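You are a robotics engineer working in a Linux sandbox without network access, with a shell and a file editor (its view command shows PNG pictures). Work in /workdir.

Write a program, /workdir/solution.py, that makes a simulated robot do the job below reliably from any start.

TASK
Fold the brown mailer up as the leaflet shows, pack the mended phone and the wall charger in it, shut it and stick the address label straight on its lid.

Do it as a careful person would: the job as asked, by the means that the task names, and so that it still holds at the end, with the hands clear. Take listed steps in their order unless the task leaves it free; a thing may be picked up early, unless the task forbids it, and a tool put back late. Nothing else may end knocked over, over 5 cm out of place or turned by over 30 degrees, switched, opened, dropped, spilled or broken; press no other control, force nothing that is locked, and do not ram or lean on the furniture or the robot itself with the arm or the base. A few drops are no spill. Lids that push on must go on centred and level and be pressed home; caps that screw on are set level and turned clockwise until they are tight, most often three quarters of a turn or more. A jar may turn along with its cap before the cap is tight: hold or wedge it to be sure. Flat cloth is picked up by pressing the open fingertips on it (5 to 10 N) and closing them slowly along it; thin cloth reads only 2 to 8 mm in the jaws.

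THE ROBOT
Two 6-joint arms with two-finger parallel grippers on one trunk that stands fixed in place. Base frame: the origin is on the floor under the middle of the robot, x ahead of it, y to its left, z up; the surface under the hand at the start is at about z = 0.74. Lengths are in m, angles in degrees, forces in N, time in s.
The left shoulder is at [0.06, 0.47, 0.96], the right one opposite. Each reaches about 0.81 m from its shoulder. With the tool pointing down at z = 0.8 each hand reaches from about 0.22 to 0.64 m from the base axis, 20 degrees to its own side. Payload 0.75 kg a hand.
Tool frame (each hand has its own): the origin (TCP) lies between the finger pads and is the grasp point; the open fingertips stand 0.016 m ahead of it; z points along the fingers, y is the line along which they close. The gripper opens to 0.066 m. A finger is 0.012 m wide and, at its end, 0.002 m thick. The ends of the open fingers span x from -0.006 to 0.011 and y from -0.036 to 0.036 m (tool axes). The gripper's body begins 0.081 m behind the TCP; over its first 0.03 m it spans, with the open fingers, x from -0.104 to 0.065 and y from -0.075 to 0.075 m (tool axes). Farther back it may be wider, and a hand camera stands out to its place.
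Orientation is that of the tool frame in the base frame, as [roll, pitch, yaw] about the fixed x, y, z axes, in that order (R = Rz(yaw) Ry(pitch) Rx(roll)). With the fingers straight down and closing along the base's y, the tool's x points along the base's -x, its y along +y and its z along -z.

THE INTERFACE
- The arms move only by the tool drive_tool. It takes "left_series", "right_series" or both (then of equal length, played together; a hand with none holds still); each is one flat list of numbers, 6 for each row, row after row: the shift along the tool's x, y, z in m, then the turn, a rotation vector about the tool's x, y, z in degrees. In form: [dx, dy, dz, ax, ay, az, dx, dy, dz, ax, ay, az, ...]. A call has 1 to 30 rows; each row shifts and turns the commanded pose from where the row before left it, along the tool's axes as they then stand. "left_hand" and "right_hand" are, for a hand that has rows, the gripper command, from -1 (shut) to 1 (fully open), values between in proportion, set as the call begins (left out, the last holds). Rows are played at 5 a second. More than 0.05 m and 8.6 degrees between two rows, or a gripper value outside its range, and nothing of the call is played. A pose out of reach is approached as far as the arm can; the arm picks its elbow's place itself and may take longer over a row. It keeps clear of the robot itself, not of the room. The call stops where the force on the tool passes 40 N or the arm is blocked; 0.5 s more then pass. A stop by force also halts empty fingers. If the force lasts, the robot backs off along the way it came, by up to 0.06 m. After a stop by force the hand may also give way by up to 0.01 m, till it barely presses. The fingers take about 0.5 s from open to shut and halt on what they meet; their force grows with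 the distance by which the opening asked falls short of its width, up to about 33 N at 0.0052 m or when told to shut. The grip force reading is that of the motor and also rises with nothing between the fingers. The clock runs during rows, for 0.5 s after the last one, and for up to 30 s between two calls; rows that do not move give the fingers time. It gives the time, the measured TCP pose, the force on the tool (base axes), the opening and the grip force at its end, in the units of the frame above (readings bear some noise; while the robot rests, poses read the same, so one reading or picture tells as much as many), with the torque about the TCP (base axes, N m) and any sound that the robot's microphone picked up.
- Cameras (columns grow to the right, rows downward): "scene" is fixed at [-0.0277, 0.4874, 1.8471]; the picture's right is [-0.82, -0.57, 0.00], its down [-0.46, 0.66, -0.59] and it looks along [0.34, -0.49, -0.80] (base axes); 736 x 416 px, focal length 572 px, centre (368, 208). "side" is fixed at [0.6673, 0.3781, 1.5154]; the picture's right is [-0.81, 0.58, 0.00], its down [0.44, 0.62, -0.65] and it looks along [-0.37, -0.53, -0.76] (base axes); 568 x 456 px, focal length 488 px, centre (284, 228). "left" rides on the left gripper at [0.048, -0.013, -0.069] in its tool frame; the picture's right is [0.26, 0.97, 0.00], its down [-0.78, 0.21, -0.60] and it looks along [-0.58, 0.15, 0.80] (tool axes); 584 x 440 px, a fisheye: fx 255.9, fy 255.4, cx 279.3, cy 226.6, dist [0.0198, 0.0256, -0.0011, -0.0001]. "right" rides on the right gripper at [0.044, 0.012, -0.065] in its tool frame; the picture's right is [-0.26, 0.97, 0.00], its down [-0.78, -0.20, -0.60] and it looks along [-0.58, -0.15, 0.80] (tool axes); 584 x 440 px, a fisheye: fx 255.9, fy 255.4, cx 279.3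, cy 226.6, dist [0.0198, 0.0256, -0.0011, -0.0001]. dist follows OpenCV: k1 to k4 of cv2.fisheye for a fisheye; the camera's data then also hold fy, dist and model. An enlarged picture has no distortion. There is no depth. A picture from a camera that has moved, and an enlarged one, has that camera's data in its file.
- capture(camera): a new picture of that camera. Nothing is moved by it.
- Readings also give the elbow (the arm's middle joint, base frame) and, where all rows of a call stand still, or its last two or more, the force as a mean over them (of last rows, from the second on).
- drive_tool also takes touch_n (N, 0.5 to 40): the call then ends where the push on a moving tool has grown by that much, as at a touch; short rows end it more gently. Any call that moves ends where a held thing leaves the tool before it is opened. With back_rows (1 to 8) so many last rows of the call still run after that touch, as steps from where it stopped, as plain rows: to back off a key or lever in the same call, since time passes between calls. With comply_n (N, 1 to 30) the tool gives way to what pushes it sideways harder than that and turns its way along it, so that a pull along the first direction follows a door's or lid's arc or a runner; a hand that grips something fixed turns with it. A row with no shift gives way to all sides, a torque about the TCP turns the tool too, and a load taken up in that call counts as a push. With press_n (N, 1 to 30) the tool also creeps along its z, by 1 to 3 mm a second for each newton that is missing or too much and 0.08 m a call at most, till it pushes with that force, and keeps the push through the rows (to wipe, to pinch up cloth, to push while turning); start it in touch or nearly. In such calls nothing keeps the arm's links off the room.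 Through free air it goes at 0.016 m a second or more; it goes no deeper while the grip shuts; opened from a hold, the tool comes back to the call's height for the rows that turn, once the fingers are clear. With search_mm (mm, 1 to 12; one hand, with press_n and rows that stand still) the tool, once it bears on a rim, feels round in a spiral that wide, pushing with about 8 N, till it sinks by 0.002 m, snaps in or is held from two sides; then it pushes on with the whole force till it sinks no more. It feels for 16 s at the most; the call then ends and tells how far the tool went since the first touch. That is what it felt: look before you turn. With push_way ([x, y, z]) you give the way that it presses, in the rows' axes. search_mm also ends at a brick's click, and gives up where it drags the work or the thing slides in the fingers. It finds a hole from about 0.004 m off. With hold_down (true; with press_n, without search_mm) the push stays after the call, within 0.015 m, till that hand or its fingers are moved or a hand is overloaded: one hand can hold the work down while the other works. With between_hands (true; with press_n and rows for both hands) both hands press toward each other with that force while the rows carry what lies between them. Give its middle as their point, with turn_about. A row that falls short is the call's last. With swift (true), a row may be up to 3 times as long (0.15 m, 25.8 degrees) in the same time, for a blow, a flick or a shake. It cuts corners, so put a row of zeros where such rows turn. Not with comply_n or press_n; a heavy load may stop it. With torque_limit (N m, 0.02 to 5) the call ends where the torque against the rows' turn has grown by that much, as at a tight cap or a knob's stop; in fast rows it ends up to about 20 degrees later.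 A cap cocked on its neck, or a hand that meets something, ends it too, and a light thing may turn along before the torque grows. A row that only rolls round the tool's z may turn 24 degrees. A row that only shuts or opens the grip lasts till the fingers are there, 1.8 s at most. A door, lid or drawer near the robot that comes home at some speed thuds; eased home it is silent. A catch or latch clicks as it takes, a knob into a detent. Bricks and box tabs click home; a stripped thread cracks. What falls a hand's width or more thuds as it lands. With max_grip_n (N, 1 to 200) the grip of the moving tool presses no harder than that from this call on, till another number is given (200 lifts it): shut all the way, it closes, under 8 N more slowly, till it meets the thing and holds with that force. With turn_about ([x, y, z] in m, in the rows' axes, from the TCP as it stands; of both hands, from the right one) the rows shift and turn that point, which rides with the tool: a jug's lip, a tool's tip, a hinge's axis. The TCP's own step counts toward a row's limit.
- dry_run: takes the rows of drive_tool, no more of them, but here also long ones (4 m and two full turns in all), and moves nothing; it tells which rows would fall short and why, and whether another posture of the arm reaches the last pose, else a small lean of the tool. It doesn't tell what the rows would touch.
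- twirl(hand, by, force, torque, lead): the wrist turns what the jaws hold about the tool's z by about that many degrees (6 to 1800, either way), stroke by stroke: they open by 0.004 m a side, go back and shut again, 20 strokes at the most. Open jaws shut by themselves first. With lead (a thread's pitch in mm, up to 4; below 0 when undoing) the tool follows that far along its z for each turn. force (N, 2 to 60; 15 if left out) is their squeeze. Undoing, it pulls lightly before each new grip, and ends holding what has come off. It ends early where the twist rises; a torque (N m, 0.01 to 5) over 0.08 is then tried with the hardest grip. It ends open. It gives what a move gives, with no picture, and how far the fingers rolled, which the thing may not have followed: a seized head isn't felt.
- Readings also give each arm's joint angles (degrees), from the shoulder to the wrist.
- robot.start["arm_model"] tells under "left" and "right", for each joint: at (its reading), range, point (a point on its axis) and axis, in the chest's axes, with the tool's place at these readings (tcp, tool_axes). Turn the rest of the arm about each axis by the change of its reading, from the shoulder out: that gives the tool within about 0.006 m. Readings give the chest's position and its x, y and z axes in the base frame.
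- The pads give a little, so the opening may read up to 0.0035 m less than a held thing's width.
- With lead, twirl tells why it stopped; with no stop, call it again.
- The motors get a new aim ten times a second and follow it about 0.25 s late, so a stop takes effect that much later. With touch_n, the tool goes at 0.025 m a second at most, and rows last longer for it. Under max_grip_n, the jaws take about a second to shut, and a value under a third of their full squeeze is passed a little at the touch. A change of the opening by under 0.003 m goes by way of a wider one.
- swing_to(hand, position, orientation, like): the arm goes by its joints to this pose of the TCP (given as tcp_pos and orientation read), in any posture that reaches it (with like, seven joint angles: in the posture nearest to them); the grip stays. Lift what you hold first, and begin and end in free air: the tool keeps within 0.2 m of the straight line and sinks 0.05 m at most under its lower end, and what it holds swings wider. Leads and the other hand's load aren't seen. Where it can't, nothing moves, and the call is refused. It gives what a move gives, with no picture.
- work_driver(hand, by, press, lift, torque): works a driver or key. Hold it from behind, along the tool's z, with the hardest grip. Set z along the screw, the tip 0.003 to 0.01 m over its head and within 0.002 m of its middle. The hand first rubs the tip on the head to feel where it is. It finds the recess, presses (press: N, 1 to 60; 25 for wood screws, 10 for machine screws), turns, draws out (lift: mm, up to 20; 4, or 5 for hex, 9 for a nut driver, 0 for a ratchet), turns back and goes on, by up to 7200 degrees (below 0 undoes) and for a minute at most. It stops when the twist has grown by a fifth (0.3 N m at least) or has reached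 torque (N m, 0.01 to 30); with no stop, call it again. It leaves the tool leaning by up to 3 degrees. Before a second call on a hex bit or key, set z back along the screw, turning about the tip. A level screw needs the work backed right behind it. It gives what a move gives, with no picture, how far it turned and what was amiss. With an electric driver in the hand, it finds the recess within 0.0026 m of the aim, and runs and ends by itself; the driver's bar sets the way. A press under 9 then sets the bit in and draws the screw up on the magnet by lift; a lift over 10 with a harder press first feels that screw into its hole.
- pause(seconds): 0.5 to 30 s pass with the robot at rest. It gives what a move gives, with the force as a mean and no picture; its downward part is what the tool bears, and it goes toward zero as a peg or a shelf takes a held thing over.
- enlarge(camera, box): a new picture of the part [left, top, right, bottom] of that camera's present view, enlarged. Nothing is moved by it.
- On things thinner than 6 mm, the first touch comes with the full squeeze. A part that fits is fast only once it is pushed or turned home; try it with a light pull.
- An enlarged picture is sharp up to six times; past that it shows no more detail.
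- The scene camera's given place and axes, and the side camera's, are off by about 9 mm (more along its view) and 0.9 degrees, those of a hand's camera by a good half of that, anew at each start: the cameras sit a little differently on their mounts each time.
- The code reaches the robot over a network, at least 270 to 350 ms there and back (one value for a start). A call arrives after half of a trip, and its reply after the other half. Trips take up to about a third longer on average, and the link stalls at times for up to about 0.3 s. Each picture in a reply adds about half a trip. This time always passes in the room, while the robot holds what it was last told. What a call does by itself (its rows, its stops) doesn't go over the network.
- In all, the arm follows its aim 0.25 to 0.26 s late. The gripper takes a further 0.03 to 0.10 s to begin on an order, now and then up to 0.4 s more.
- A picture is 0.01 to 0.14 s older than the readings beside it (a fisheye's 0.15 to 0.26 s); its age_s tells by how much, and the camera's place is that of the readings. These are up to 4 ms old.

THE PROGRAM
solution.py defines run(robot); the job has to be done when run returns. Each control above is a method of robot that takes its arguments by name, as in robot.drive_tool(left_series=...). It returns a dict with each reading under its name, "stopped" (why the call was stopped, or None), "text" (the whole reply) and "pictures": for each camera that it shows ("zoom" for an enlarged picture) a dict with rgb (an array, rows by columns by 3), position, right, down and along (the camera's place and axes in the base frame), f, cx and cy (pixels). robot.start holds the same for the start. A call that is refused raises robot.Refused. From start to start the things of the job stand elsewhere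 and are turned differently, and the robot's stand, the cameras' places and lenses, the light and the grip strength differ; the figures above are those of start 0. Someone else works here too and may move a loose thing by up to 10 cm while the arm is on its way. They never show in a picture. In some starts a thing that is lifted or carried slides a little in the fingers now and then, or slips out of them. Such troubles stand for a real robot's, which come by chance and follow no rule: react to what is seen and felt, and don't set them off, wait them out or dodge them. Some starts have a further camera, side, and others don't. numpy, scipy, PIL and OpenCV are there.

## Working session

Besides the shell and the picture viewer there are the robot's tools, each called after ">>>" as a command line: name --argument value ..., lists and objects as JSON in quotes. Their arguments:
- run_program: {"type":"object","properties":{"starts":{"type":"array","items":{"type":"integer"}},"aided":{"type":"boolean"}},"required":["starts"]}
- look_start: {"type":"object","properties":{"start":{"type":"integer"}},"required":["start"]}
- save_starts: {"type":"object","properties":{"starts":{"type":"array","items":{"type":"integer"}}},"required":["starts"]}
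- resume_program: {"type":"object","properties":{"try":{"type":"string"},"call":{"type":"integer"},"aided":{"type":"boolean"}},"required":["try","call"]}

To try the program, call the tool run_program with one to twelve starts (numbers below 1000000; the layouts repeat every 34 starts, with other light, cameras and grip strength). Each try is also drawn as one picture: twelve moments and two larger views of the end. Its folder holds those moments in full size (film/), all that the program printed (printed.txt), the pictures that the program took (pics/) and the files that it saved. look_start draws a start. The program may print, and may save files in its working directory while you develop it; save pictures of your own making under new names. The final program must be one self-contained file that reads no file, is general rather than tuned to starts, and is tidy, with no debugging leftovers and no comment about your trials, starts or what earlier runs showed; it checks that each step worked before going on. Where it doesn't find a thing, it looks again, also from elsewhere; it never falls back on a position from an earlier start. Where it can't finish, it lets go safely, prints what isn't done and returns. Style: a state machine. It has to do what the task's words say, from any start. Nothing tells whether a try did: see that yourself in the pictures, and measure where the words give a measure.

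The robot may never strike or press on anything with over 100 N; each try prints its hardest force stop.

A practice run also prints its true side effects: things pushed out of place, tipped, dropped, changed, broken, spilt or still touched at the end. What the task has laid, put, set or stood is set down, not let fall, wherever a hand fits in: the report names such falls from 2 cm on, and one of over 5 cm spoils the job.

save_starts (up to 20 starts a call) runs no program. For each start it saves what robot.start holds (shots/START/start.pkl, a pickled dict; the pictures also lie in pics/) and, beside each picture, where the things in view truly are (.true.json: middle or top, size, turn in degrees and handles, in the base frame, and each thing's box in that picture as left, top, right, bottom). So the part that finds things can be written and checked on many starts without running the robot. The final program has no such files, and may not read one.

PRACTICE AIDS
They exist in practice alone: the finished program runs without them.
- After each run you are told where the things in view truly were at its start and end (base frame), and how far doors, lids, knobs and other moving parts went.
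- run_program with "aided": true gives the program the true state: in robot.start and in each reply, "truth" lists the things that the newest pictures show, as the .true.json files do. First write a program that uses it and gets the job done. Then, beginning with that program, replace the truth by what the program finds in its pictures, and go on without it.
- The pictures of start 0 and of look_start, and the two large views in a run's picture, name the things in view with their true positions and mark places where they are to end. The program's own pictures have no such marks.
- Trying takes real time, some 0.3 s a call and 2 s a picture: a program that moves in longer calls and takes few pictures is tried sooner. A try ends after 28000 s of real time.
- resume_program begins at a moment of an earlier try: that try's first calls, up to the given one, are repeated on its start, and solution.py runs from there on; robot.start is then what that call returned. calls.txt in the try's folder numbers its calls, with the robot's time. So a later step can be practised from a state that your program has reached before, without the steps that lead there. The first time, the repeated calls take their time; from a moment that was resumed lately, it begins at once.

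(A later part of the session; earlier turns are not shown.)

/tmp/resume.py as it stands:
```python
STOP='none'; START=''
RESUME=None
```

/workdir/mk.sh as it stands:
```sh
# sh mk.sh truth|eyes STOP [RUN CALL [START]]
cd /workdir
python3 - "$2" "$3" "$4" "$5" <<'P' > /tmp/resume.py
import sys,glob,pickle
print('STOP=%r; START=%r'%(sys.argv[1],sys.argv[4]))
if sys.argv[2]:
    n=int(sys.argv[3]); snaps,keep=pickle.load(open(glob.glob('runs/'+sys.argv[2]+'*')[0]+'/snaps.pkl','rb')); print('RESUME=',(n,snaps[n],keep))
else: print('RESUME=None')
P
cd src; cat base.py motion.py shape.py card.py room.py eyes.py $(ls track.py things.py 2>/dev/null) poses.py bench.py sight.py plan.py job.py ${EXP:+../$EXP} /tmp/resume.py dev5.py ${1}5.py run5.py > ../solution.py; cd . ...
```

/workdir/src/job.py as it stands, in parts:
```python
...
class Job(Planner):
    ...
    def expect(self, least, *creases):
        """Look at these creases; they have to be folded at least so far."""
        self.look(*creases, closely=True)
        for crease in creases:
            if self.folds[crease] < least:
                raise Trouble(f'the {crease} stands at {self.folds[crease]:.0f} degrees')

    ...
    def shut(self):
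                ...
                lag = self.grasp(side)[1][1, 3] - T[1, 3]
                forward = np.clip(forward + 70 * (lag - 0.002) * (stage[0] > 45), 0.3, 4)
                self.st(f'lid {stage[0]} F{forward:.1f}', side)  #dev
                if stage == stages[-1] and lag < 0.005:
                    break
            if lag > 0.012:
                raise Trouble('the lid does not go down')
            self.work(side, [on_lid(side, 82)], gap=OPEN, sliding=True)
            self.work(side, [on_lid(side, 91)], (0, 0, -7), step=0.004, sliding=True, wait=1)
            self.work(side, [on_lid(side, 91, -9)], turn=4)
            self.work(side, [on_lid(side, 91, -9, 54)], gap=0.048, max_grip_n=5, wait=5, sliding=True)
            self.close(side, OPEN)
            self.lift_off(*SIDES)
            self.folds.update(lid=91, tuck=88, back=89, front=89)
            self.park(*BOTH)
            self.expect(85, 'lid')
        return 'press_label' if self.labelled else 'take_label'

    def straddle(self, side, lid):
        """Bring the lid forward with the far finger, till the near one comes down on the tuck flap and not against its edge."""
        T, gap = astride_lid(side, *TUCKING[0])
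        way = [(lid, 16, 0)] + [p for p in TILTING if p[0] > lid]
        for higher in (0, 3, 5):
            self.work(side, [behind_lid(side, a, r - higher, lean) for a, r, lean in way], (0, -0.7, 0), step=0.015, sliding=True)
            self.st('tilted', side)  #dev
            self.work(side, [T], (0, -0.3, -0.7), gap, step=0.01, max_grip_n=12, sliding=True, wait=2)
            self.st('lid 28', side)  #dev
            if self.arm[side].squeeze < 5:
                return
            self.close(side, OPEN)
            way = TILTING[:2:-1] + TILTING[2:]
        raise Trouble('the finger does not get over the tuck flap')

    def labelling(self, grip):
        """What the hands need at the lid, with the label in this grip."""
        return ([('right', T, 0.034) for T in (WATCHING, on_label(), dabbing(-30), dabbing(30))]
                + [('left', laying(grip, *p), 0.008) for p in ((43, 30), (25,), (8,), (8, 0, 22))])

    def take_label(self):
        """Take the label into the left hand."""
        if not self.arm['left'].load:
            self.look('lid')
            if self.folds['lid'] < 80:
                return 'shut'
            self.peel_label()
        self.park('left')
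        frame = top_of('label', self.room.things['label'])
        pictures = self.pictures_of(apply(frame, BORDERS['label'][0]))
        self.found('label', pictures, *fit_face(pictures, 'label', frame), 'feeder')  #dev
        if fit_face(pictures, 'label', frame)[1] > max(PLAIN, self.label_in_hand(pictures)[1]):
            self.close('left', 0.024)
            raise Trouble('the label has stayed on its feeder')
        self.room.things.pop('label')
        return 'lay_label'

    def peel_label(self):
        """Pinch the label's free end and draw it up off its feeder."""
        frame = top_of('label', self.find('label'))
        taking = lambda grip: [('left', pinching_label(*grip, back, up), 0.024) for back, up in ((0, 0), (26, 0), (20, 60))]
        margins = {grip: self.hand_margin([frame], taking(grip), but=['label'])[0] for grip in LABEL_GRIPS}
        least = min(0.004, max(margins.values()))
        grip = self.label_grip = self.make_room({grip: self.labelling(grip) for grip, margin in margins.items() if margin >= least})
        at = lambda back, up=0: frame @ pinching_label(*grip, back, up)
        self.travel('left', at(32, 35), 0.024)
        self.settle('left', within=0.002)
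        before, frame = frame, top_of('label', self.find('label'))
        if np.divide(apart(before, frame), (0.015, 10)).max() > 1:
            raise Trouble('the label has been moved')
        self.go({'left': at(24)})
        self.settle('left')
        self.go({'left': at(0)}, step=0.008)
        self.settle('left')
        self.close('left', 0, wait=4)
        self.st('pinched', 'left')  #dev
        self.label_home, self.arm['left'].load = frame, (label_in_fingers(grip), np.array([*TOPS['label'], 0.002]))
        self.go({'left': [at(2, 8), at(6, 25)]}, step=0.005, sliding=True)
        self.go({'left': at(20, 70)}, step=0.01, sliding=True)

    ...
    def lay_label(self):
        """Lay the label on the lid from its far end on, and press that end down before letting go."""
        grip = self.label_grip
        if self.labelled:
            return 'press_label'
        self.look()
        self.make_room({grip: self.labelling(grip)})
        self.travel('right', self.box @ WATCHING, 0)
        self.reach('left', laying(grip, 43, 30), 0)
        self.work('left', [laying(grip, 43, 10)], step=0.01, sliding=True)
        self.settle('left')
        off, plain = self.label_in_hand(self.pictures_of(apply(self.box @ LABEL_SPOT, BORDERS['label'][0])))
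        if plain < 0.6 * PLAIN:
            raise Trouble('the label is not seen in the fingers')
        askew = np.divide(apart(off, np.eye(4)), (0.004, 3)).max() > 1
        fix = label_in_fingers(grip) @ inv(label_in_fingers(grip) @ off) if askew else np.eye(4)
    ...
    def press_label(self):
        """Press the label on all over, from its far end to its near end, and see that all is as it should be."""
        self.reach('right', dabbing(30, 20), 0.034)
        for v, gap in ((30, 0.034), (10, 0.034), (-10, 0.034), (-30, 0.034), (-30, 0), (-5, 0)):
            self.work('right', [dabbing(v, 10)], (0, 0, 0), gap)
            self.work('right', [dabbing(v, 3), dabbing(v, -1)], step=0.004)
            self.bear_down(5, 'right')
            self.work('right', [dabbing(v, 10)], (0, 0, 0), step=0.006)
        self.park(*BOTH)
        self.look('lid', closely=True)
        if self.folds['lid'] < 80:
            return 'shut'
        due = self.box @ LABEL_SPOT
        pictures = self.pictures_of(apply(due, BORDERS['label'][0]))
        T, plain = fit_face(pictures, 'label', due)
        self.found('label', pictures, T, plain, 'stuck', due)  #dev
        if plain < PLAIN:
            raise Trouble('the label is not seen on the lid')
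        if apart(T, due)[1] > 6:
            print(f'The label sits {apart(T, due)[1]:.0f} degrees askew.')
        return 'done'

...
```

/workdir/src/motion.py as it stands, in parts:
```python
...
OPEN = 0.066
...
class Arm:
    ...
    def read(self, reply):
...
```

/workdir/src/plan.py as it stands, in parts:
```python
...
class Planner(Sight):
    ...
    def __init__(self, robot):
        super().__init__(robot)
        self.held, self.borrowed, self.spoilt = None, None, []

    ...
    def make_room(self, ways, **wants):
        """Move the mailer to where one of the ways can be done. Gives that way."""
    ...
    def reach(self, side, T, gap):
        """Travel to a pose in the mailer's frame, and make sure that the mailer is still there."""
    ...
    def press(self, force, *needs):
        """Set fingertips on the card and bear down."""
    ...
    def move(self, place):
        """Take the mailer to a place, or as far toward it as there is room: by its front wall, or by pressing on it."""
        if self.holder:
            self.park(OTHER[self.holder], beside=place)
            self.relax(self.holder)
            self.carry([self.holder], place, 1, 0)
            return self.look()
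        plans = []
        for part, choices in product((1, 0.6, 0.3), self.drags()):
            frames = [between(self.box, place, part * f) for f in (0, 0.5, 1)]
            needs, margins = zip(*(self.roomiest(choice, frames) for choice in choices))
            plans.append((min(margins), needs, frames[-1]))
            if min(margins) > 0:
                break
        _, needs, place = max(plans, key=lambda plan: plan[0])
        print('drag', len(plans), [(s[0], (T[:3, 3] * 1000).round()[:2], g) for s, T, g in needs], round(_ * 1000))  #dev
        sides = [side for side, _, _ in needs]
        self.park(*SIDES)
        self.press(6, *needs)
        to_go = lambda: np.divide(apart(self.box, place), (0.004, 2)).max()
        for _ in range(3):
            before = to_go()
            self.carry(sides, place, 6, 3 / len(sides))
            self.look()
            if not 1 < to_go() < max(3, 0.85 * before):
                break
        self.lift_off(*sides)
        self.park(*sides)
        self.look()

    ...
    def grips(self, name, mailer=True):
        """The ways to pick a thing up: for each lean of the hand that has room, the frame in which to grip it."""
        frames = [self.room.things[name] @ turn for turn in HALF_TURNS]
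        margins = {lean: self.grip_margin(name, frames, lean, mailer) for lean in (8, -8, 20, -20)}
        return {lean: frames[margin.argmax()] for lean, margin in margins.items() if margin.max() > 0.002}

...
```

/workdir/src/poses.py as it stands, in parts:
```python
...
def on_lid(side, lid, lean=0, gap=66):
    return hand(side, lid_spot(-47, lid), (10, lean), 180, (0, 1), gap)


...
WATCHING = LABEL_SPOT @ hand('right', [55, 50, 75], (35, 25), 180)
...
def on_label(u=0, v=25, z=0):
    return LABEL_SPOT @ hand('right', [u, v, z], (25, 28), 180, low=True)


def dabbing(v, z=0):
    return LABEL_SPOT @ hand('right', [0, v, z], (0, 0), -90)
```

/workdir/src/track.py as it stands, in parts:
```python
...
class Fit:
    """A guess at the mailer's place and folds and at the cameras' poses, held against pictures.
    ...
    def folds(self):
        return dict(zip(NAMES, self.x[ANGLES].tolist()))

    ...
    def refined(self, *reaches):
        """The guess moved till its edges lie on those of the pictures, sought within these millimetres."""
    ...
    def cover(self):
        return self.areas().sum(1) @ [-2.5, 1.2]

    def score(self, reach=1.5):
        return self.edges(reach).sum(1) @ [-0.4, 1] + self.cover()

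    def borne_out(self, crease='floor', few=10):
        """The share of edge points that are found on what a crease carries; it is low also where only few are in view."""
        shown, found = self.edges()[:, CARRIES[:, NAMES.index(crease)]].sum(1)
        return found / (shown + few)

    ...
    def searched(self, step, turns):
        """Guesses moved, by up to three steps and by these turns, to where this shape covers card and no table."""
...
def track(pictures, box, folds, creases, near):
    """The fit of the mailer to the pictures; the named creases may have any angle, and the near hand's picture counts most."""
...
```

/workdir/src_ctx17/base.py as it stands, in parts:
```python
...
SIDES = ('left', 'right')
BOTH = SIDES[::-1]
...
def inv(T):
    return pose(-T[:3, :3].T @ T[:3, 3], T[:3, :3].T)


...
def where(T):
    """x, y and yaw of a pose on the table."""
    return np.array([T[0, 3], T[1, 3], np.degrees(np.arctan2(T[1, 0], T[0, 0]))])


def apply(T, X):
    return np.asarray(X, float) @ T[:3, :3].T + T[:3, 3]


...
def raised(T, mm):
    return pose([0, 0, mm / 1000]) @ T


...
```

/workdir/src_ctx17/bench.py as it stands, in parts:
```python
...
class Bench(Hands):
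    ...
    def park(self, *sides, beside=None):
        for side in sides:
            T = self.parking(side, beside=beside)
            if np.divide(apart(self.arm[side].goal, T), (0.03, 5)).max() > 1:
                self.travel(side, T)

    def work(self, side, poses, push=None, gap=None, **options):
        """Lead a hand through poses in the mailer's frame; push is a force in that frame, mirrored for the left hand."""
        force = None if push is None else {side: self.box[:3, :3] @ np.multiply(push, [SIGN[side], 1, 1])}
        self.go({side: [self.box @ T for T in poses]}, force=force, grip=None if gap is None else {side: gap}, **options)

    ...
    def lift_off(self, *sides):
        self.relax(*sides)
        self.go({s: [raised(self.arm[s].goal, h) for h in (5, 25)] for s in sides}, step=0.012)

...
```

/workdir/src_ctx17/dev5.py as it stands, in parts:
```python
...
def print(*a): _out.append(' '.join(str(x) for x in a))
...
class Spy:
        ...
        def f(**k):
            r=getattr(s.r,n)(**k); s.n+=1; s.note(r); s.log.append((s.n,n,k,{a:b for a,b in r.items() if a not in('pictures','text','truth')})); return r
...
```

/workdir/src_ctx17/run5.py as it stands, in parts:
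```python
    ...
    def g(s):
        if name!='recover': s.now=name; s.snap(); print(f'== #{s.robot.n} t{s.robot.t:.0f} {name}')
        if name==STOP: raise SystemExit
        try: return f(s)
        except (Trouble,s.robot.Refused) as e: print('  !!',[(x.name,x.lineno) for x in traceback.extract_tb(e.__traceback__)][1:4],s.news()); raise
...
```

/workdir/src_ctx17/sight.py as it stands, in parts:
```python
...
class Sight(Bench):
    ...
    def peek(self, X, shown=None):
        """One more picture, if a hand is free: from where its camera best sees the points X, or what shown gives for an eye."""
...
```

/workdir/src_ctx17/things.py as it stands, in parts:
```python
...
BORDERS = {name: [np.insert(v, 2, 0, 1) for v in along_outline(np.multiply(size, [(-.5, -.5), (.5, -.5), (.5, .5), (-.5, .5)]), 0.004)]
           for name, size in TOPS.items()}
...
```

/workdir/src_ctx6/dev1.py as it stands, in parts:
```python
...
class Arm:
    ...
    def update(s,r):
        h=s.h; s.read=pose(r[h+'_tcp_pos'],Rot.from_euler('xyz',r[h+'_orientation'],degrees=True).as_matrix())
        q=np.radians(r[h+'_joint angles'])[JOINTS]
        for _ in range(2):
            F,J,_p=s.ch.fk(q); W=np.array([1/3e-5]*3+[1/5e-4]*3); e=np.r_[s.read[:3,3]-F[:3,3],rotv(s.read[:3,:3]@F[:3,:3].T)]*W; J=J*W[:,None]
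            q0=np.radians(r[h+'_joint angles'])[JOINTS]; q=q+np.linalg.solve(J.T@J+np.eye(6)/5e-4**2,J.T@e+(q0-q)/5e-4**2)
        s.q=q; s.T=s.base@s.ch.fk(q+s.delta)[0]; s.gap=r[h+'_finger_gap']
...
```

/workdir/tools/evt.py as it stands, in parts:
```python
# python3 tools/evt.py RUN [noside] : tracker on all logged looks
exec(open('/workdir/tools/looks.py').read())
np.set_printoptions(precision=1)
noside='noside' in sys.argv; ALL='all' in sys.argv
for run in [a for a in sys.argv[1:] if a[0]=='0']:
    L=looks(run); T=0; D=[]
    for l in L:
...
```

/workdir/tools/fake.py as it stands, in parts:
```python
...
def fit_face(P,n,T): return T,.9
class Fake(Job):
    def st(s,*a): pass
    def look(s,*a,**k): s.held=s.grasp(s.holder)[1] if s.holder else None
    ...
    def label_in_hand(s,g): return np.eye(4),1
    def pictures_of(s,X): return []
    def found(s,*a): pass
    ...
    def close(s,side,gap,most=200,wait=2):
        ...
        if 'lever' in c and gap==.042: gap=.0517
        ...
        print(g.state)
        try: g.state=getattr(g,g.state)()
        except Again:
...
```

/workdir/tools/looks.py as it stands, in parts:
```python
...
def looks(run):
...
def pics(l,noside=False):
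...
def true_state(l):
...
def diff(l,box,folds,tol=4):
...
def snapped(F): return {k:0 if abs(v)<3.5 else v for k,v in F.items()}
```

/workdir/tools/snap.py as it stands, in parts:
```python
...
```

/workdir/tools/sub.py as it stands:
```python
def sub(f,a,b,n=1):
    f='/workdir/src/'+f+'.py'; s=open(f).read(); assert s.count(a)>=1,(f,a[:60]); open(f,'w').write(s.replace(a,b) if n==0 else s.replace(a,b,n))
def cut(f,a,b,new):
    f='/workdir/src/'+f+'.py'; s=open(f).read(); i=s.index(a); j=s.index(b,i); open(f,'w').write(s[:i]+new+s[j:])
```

View /workdir/view/a.png

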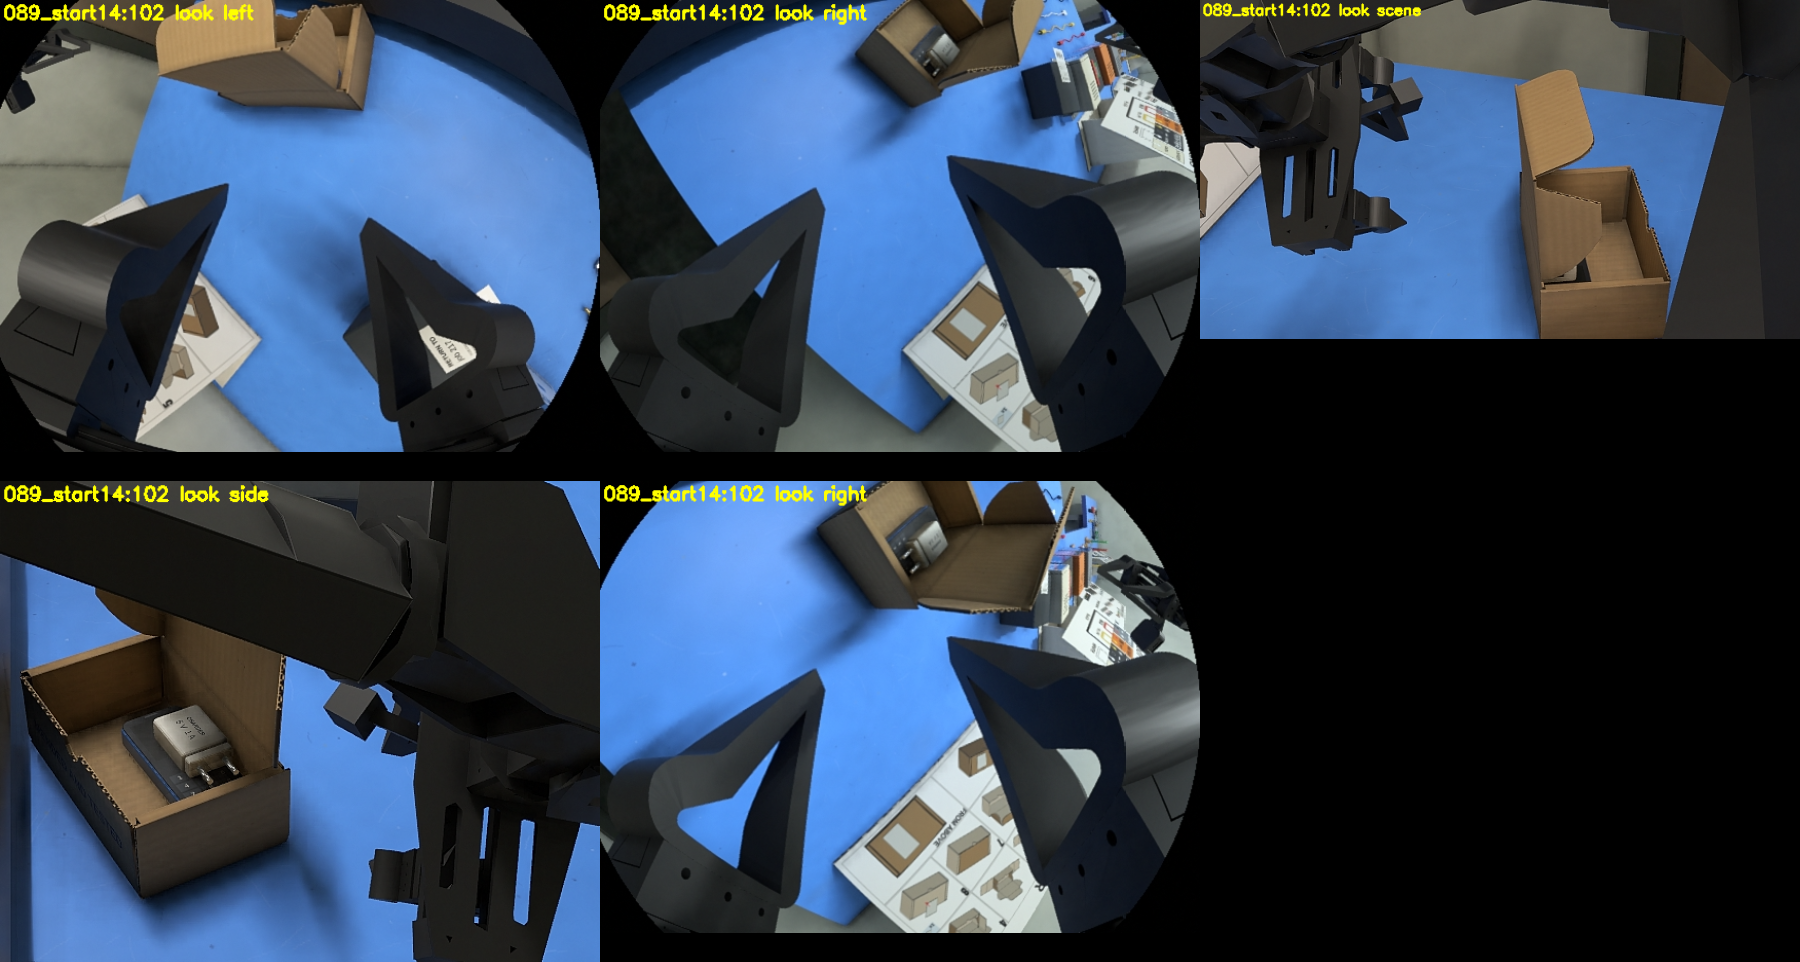

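```bash
cd /workdir; export OMP_NUM_THREADS=1; cat > /tmp/t1.py <<'E'
exec(open('/workdir/tools/looks.py').read())
np.set_printoptions(precision=1)
L=looks('089_start14')
for i in (102,):
  for noside in (0,1):
   for lid in (-10,):
    l=L[i]; P=pics(l,noside); t=time.time(); f=track(P,l['box'],{**snapped(l['folds']),'lid':lid},l['creases'],l['near']); print(i,noside,len(P),len(l['creases']),diff(l,f.box,f.folds,6),round(f.borne_out(),2),round(time.time()-t), where(inv(l['box'])@l['truth']['box'])*[1e3,1e3,1])
    B,F=true_state(l); g=Fit(P,B,F,None).refined(4,3,2); print(' true',g.score(),g.cover(),g.borne_out(),' found',f.score(),f.cover())
    s=Fit(P,l['box'],{**snapped(l['folds']),'lid':lid},None)
    for x in s.searched(.035,(-20,0,20)): print('  ',where(inv(B)@x.box)*[1e3,1e3,1],x.cover(), x.refined(10,7,4,3,2).score())
E
python3 /tmp/t1.py
```

```text
102 0 5 16 (array([ 0.4,  0.4, -0.5]), {'Rwing': (113, 34)}) 0.8 8 [-37.6 -49.1  22.7]
 true 1778.0543037598186 1230.3865557114816 0.8006394606104176  found 1792.558419971171 1211.8030244189101
   [ -2.7 -14.2 -10.7] 804.5339293266849 770.4734006877311
   [-11.  -10.8   2.3] 808.768524291563 719.4744608566555
   [ -2.7 -14.2   0.3] 831.9604128111655 1017.0546321326759
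102 1 4 16 (array([ 0.6,  0.3, -0.4]), {'Rwing': (112, 34)}) 0.79 7 [-37.6 -49.1  22.7]
 true 1595.0089076081513 1126.9941852289141 0.8059621368147308  found 1593.7602630422984 1112.8125638328736
   [ -4.6 -18.9 -10.7] 762.8083482915376 693.4799892130522
   [-13.7 -17.3  -0.7] 774.1563558001477 651.309867022912
   [ -1.6 -16.8  -0.7] 800.854585581221 896.7465697518128
```

```bash
cd /workdir; export OMP_NUM_THREADS=1; cat > /tmp/e3.py <<'E'
exec(open('/workdir/tools/sub.py').read())
cut('job',"            self.work(side, [on_lid(side, 91)], (0, 0, -7)","        return 'press_label' if",'''            self.press_lid()
''')
sub('job','''    def straddle(self''','''    def press_lid(self):
        """Press the lid home and squeeze it toward the front wall, so that the box stands square."""
        at = partial(on_lid, 'right', 91)
        self.work('right', [at()], (0, 0, -7), step=0.004, sliding=True, wait=1)
        self.work('right', [at(-9)], turn=4)
        self.work('right', [at(-9, 54)], gap=0.048, max_grip_n=5, wait=5, sliding=True)
        self.close('right', OPEN)
        self.st('squared', 'right')  #dev
        self.lift_off(*(s for s in SIDES if self.arm[s].force.any()))
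        self.folds.update(lid=91, tuck=88, back=89, front=89)
        self.slid = False
        self.park(*BOTH)
        self.expect(85, 'lid')

    def straddle(self''')
sub('job',"for T in (WATCHING, on_label(), dabbing(-30), dabbing(30))]","for T in (WATCHING, on_label(), dabbing(-30), dabbing(30), on_lid('right', 91, -9))]")
sub('job','''    def take_label(self):''','''    def room_for_label(self, grips):
        """Have the shut box stand square where the label can be laid in one of these grips."""
        self.label_grip = self.make_room({grip: self.labelling(grip) for grip in grips})
        if self.slid:
            self.reach('right', raised(on_lid('right', 91), 25), OPEN)
            self.work('right', [raised(on_lid('right', 91), 4)], step=0.008)
            self.press_lid()
        return self.label_grip

    def take_label(self):''')
sub('job',"grip = self.label_grip = self.make_room({grip: self.labelling(grip) for grip, margin in margins.items() if margin >= least})","grip = self.room_for_label(grip for grip, margin in margins.items() if margin >= least)")
sub('job','''        grip = self.label_grip
        if self.labelled:
            return 'press_label'
        self.look()
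        self.make_room({grip: self.labelling(grip)})
''','''        if self.labelled:
            return 'press_label'
        self.look()
        grip = self.room_for_label([self.label_grip])
''')
sub('plan',"self.held, self.borrowed, self.spoilt = None, None, []","self.held, self.borrowed, self.spoilt, self.slid = None, None, [], False")
sub('plan',"        self.press(6, *needs)\n","        self.press(6, *needs)\n        self.slid = True\n")
E
python3 /tmp/e3.py; sed -i "s/    def st(s,\*a): pass/    def st(s,*a): s.clicked=s.clicked or (a[0]=='rim' and (not os.environ.get('NOCLICK') or 'seat_tab' in callers()))/" tools/fake.py; sed -i 's/try: g.state=getattr(g,g.state)()/try: g.state=g.step(g.state)/' tools/fake.py; (HM=.003 NOCLICK=1 python3 tools/fake.py 28 29 31 > /tmp/f1.txt &  HM=.003 python3 tools/fake.py 32 33 14 > /tmp/f2.txt; wait); cat /tmp/f1.txt /tmp/f2.txt; grep -h stuck runs/089*/out.txt; cat src/things.py
```

```text
28 934s cpu22 ['right-65/12', 'r11/-2', 'r10/-1', 'r11/14'] {}
29 857s cpu22 ['aside phone', 'right-84/12', 'r11/-2', 'r10/-2', 'r11/14'] {}
31 905s cpu24 ['right-80/12', 'fetch charger', 'r10/14'] {}
32 916s cpu24 ['aside charger', 'left-105/6', 'stand_front:m0', 'r26/-4', 'r25/-3', 'aside phone', 'r11/-2', 'r10/14'] {'stand_back/stand_back:r:stand': -7}
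33 817s cpu19 ['aside phone', 'right-70/16', 'r14/-2', 'r11/-2', 'r10/14'] {}
14 845s cpu24 ['right-90/7', 'r11/-1', 'r10/14'] {}
  #1094 stuck128 label [386.4 -15.7 -96.3] c0.62 due[-1.5 -0.5  0.   0.   0.  -2.5] err(1,-0,-1,1.0) inbox[15.1 -1.  60. ] -1.1 t3
  #1041 stuck128 label [387.  -41.2 -92.5] c0.76 due[-2.1 -1.5  0.   0.   0.  -2.5] err(2,1,-1,2.4) inbox[16.7 -1.  60. ] 0.0 t3
  #951 stuck115 label [401.7 -46.  -86.4] c0.63 due[-1.   1.   0.   0.   0.   1.9] err(-0,-0,-1,-0.9) inbox[15.   0.3 60. ] 0.4 t3
  #977 stuck114 label [385.9 -74.4 -92. ] c0.76 due[-2.   0.   0.   0.   0.  -2.5] err(1,-1,-2,1.8) inbox[16.3 -1.2 59. ] -0.6 t3
  #1126 stuck133 label [398.8 -51.4 -89.8] c0.59 due[-0.5 -1.5  0.   0.   0.   1.9] err(-1,-0,-2,-2.0) inbox[14.7 -1.9 59. ] -0.4 t3
  #899 stuck106 label [385.6 -80.  -87.1] c0.77 due[ 0.6 -3.   0.   0.   0.   3.8] err(-1,1,-1,-2.6) inbox[16.  -0.4 60. ] 1.0 t3
  #1003 stuck116 label [396.1 -39.5 -90.3] c0.82 due[-1.  -2.   0.   0.   0.   0.6] err(-0,1,-1,-1.3) inbox[15.  -1.4 60. ] -1.0 t3
  #1144 stuck136 label [386.7 -28.8 -92. ] c0.75 due[-6.  -0.4  0.   0.   0.  -3.2] err(3,1,-2,3.2) inbox[14.   0.1 59. ] 0.0 t3
  #1173 stuck135 label [ 367.  -141.   -90.7] c0.74 due[-0.5 -0.5  0.   0.   0.  -0. ] err(1,-0,-1,0.5) inbox[16.7 -0.8 60. ] 0.6 t3

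# ---------------------------------------------------------------- finding the phone, the charger and the label

TOPS = {'phone': (0.107, 0.045), 'charger': (0.05, 0.033), 'label': (0.052, 0.074)}
BORDERS = {name: [np.insert(v, 2, 0, 1) for v in along_outline(np.multiply(size, [(-.5, -.5), (.5, -.5), (.5, .5), (-.5, .5)]), 0.004)]
           for name, size in TOPS.items()}
SLIDES = np.eye(6)[[0, 1, 5]] * [1, 1, 1, 1, 1, 22]     # ways to shift and turn a face, each by about as much
DROOP = np.array([[0, 0, 0.6, 22, 0, 0]])                # a held label's turn about its near end
PLAIN = 0.3                                             # the least contrast of a thing that is there


def likeness(picture, name):
    """For each pixel, how much it looks like a thing, up to 255: the phone is dull grey, the others are white."""
    if name not in picture.likeness:
        white, warmth = picture.white(), colours(picture.layers).warmth
        dull = np.min([(warmth + 0.3) / 0.15, (0.2 - warmth) / 0.07, 4 * (1 - white)], axis=0)
        picture.likeness[name] = np.uint8(255 * {'phone': dull, 'charger': picture.white(0.25, 0.6), 'label': white}[name].clip(0, 1))
    return picture.likeness[name]


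def contrast(pictures, name, frames, width):
    """For each frame of a thing's top face and each point of its border: how much more like the thing it is inside than outside,
    and how well the pictures show that point."""
    X, out = BORDERS[name]
    total, count = 0, 0
    for picture in pictures:
        eye = apply(inv(frames[0]), picture.T[:3, 3])
        low = (name == 'charger') * (np.sum((eye - X) * out, 1) > 0) * (0.002 - SIZES[name][2])
        px = np.array([picture.pixels(carried(frames, X + low[:, None] * UP + w * width * out)) for w in (-1, -0.35, 0.35, 1)])
        sharpness = min(1, picture.f[0] / np.linalg.norm(eye) / 1500) * (eye[2] > 0.2 * np.linalg.norm(eye))
        shown = picture.read(picture.clear, px).min(0) * sharpness ** 2
        total, count = total + shown * np.tensordot([1, 1, -1, -1], picture.read(likeness(picture, name), px), 1) / 510, count + shown
    return total, count


def fit_face(pictures, name, T, ways=SLIDES):
    """The pose near T at which a thing's top face fits the pictures best, and its contrast, for which the weaker sides count most."""
    moves = grid(*[(0, -1, 1)] * len(ways)) @ ways
    for step in (0.005, 0.005, 0.003, 0.003, 0.002, 0.001, 0.001, 0.0005, 0.0005):
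        frames = T @ np.array([nudge(step * move) for move in moves])
        total, count = contrast(pictures, name, frames, 0.001 + 1.6 * step)
        T = frames[np.argmax(total.sum(1) / (count.sum(1) + 1))]
    total, count = (np.bincount(np.unique(BORDERS[name][1].round(), axis=0, return_inverse=True)[1].ravel(), values[0])
                    for values in contrast(pictures, name, T[None], 0.004))
    return T, np.sort(total / (count + 0.3)) @ [0.35, 0.35, 0.15, 0.15]


def top_of(name, T):
    return raised(T, 1000 * SIZES[name][2])


def top_points(name, T, share=1.):
    return apply(top_of(name, T), share * BORDERS[name][0])


def plainest(finds):
    return max(finds, key=lambda found: found[1])


def seek(pictures, name, allowed, floor=0.):
    """The pose at which the pictures show a thing's top face best, among the map's allowed cells, and its contrast."""
    height = SIZES[name][2] + floor
    charted = lambda like: from_above(pictures, (likeness(p, like) / np.float32(255) for p in pictures), height)
    chart, count = charted(name)
    X, out = BORDERS[name]
    face, ring = np.vstack([X * 0.85, X * 0.45]), X + 0.009 * out
    layers = [(chart, face, 1 / len(face)), (chart + 0.4 * (count < 0.5), ring, -1 / len(ring))]
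    if name == 'label':
        feeder = grid((-0.044, -0.036, 0.036, 0.044), np.arange(0, 0.08, 0.008), [0])
        layers.append((charted('phone')[0], feeder, 0.4 / len(feeder)))
    places = best_matches(layers, range(-180, 180 * (name == 'label'), 10), allowed, 3)
    turns = (0, 60, 120) if name == 'charger' else (0,)
    starts = [on_table(*where(T) + [0, 0, turn], height) for _, T in places for turn in turns]
    return plainest(fit_face(pictures, name, T) for T in starts)
```

```bash
cd /workdir; export OMP_NUM_THREADS=1; cat > /tmp/e4.py <<'E'
exec(open('/workdir/tools/sub.py').read())
sub('job','''        pictures = self.pictures_of(apply(due, BORDERS['label'][0]))
        T, plain = fit_face(pictures, 'label', due)
''','''        border = apply(due, BORDERS['label'][0])
        pictures = self.pictures_of(border) + self.peek(border, lambda eye: border)
        T, plain = fit_face(pictures, 'label', due)
''')
E
python3 /tmp/e4.py; sed -i 's/    def pictures_of(s,X): return \[\]/    def pictures_of(s,X): return []\n    def peek(s,*a): return []/' tools/fake.py; (timeout 400 python3 tools/evt.py 089_start23 > /tmp/a1.txt & timeout 400 python3 tools/evt.py 089_start26 > /tmp/a2.txt; wait); cut -c1-200 /tmp/a1.txt /tmp/a2.txt; sh mk.sh eyes none
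```

```text
49 stand_back ['front']  [-0.3 -0.4  0.3] {'Rbear': (0, -22)} n826 f0.86 b0.004
50 stand_back ['back']  [-0.2 -1.1  0.4] {'Rbear': (0, -22)} n824 f0.88 b0.003
82 fold_sides ['Louter']  [ 0.1  0.1 -0.4] {'Ltop': (88, 70), 'Linner': (90, 108)} n804 f0.74 b0.001
83 fold_sides ['Louter']  [ 0.4  0.1 -0.5] {'Linner': (90, 106)} n617 f0.77 b0.004
84 fold_wings ['lid']  [ 1.2  0.  -0.5] {'Linner': (90, 106)} n613 f0.76 b0.004
85 fold_wings ['Lwing']  [ 1.4  1.  -0.5] {'Linner': (90, 105)} n619 f0.74 b0.004
86 fold_wings ['Lwing']  [ 0.6  1.  -0.4] {'Ltop': (42, 55), 'Linner': (73, 63)} n566 f0.65 b0.005
87 fold_wings ['Rwing']  [-0.2  0.9 -0.4] {'Ltop': (42, 55), 'Linner': (73, 63)} n573 f0.66 b0.004
88 fold_wings []  [ 1.  -0.2 -0.7] {'Linner': (72, 63)} n648 f0.74 b0.003
89 fold_wings ['front']  [-0.2 -0.  -0. ] {'Ltop': (47, 55), 'Linner': (73, 63)} n1067 f0.78 b0.003
90 fold_wings [] left [-1.  -0.2 -0.3] {'Ltop': (48, 55), 'Linner': (71, 63)} n1008 f0.80 b0.003
91 fold_wings []  [-0.2 -0.1 -0.6] {'Linner': (70, 63)} n866 f0.78 b0.003
92 fold_wings ['Rwing']  [-0.5  1.2 -0.5] {'Linner': (69, 63)} n907 f0.72 b0.002
107 shut [] left [-0.7  0.2  0. ] {'Ltop': (61, 55)} n956 f0.70 b0.002
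108 shut ['lid']  [-1.3 -0.  -0.9] {'Ltop': (62, 56), 'Linner': (57, 63)} n1091 f0.84 b0.004
109 shut ['front', 'back', 'lid', 'tuck']  [-0.9 -0.1 -0.8] {'Ltop': (63, 56), 'Linner': (56, 63)} n1383 f0.86 b0.002
110 shut ['front', 'back', 'lid', 'tuck']  [-0.3 -0.6 -0.9] {'Linner': (54, 63)} n1386 f0.85 b0.002
111 shut ['lid', 'tuck']  [ 0.  -1.  -0.9] {'Ltop': (62, 56), 'Linner': (53, 63)} n1388 f0.85 b0.003
112 fold_wings ['lid']  [ 0.2 -1.2 -1. ] {'Ltop': (63, 56), 'Linner': (52, 63)} n1386 f0.84 b0.003
113 fold_wings ['Rwing']  [ 0.5 -1.2 -0.9] {'Ltop': (64, 56), 'Linner': (51, 63)} n1380 f0.84 b0.004
114 fold_wings [] left [-1.7 -0.7 -0.4] {'Ltop': (65, 56), 'Linner': (52, 63)} n1078 f0.87 b0.002
115 fold_wings [] right [-1.1 -0.1 -0.2] {'Ltop': (66, 56), 'Linner': (51, 63), 'Rwing': (70, 82)} n934 f0.75 b0.004
116 fold_wings ['front', 'back', 'lid', 'tuck']  [-0.9  0.5 -0.2] {'Rinner': (86, 93), 'Ltop': (66, 56), 'Linner': (52, 63), 'Rwing': (107, 82)} n673 f0.75 b0.005
117 fold_wings ['front', 'back', 'lid', 'tuck']  [-0.6 -0.4 -0.2] {'Ltop': (64, 56), 'Linner': (51, 63)} n1046 f0.84 b0.005
118 fold_wings ['lid']  [-0.8 -1.4 -0.2] {'Ltop': (66, 56), 'Linner': (53, 63)} n1066 f0.87 b0.004
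119 fold_wings ['Rwing']  [-1.  -1.5 -0.2] {'Ltop': (66, 56), 'Linner': (53, 63)} n1068 f0.85 b0.005
120 fold_wings [] left [-1.4  0.  -0.1] {'Ltop': (65, 56), 'Linner': (53, 63)} n1073 f0.86 b0.002
121 fold_wings [] right [-0.9  0.1 -0.2] {'Ltop': (65, 56), 'Linner': (52, 63)} n930 f0.77 b0.003
122 fold_wings ['front', 'back', 'lid', 'tuck']  [-1.   0.8 -0.7] {'Rinner': (86, 93), 'Ltop': (66, 56), 'Linner': (53, 63)} n694 f0.79 b0.003
123 fold_wings ['front', 'back', 'lid', 'tuck']  [-1.  -0.  -0.4] {'Ltop': (66, 56), 'Linner': (53, 63)} n1094 f0.86 b0.006
124 fold_wings ['lid']  [-1.2 -1.  -0.4] {'Ltop': (66, 56), 'Linner': (53, 63)} n1100 f0.85 b0.005
125 fold_tuck ['lid', 'tuck']  [-1.1 -1.2 -0.4] {'Ltop': (63, 56), 'Linner': (52, 63)} n1085 f0.84 b0.006
126 fold_tuck [] left [-1.9 -0.8 -0.5] {'Ltop': (64, 56), 'Linner': (54, 63)} n1126 f0.86 b0.003
127 fold_tuck [] right [-1.2  0.1 -0.4] {'Ltop': (65, 56), 'Linner': (52, 63)} n942 f0.81 b0.004
128 fold_tuck ['front', 'back', 'lid', 'tuck']  [-1.   0.7 -0.3] {'Ltop': (66, 56), 'Linner': (51, 63)} n703 f0.76 b0.003
129 fold_tuck ['front', 'back', 'lid', 'tuck']  [-1.3  0.  -0.2] {'Ltop': (66, 56), 'Linner': (52, 63)} n1081 f0.87 b0.007
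130 fold_tuck ['lid', 'tuck']  [-1.6 -1.  -0.3] {'Ltop': (65, 56), 'Linner': (53, 63)} n1090 f0.86 b0.006
131 fold_tuck [] left [-1.6 -0.5 -0.4] {'Ltop': (65, 56), 'Linner': (53, 63)} n1103 f0.86 b0.002
132 fold_tuck [] right [-0.9  0.1 -0.3] {'Ltop': (66, 56), 'Linner': (52, 63)} n953 f0.78 b0.003
133 fold_tuck ['front', 'back', 'lid', 'tuck']  [-0.8  0.9 -0.4] {'Ltop': (66, 56), 'Linner': (52, 63)} n705 f0.77 b0.004
134 fold_tuck ['front', 'back', 'lid', 'tuck']  [-0.4 -0.  -0.5] {'Ltop': (64, 56), 'Linner': (51, 63)} n1068 f0.84 b0.006
135 fold_tuck ['lid', 'tuck']  [-0.7 -1.3 -0.5] {'Ltop': (66, 56), 'Linner': (53, 63)} n1090 f0.86 b0.006
136 fold_tuck [] left [-1.7  0.1 -0.3] {'Ltop': (66, 56), 'Linner': (52, 63)} n1085 f0.86 b0.002
137 fold_tuck [] right [-1.1  0.  -0.5] {'Ltop': (66, 56), 'Linner': (51, 63)} n953 f0.78 b0.003
138 fold_tuck ['front', 'back', 'lid', 'tuck']  [-0.8  0.1 -0.6] {'Rinner': (86, 93), 'Ltop': (67, 56), 'Linner': (51, 63), 'Rwing': (114, 87), 'Lfear?': (117, 82)} n835 f0.76 b0.008
139 fold_tuck ['front', 'back', 'lid', 'tuck']  [-0.5  0.  -0.4] {'Ltop': (64, 56), 'Linner': (50, 63)} n1086 f0.83 b0.004
140 fold_tuck ['lid', 'tuck']  [-1.  -0.8 -0.5] {'Ltop': (66, 56), 'Linner': (52, 63)} n1090 f0.84 b0.006
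141 fold_tuck [] left [-1.3  0.4 -0.4] {'Ltop': (66, 56), 'Linner': (52, 63)} n1085 f0.88 b0.001
142 fold_tuck [] right [-0.8 -0.2 -0.6] {'Ltop': (66, 56), 'Linner': (51, 63)} n910 f0.78 b0.002
143 fold_tuck ['front', 'back', 'lid', 'tuck']  [-1.3  0.1 -0.2] {'Ltop': (67, 56), 'Linner': (51, 63)} n811 f0.73 b0.005
144 fold_tuck ['front', 'back', 'lid', 'tuck']  [-0.3 -0.3 -0.2] {'Ltop': (47, 56), 'Linner': (74, 63)} n1074 f0.83 b0.003
089_start23 132 looks 109s rms [0.8 0.6 0.4] median [0.5 0.3 0.3]
23 stand_front ['front']  [ 0.5  0.6 -0.3] {'front?': (100, 70)} n1065 f0.79 b0.007
58 fold_ears ['Lbear']  [-1.2  0.4 -0.4] {'back': (85, 76)} n220 f0.84 b0.005
109 shut ['lid']  [-0.6  0.2 -0.3] {'Rwing': (88, 70)} n619 f0.76 b0.030
199 fold_wings []  [-1.3 -0.2 -0.5] {'Linner': (86, 92)} n429 f0.78 b0.014
089_start26 236 looks 297s rms [0.9 0.6 0.3] median [0.7 0.4 0.2]
```

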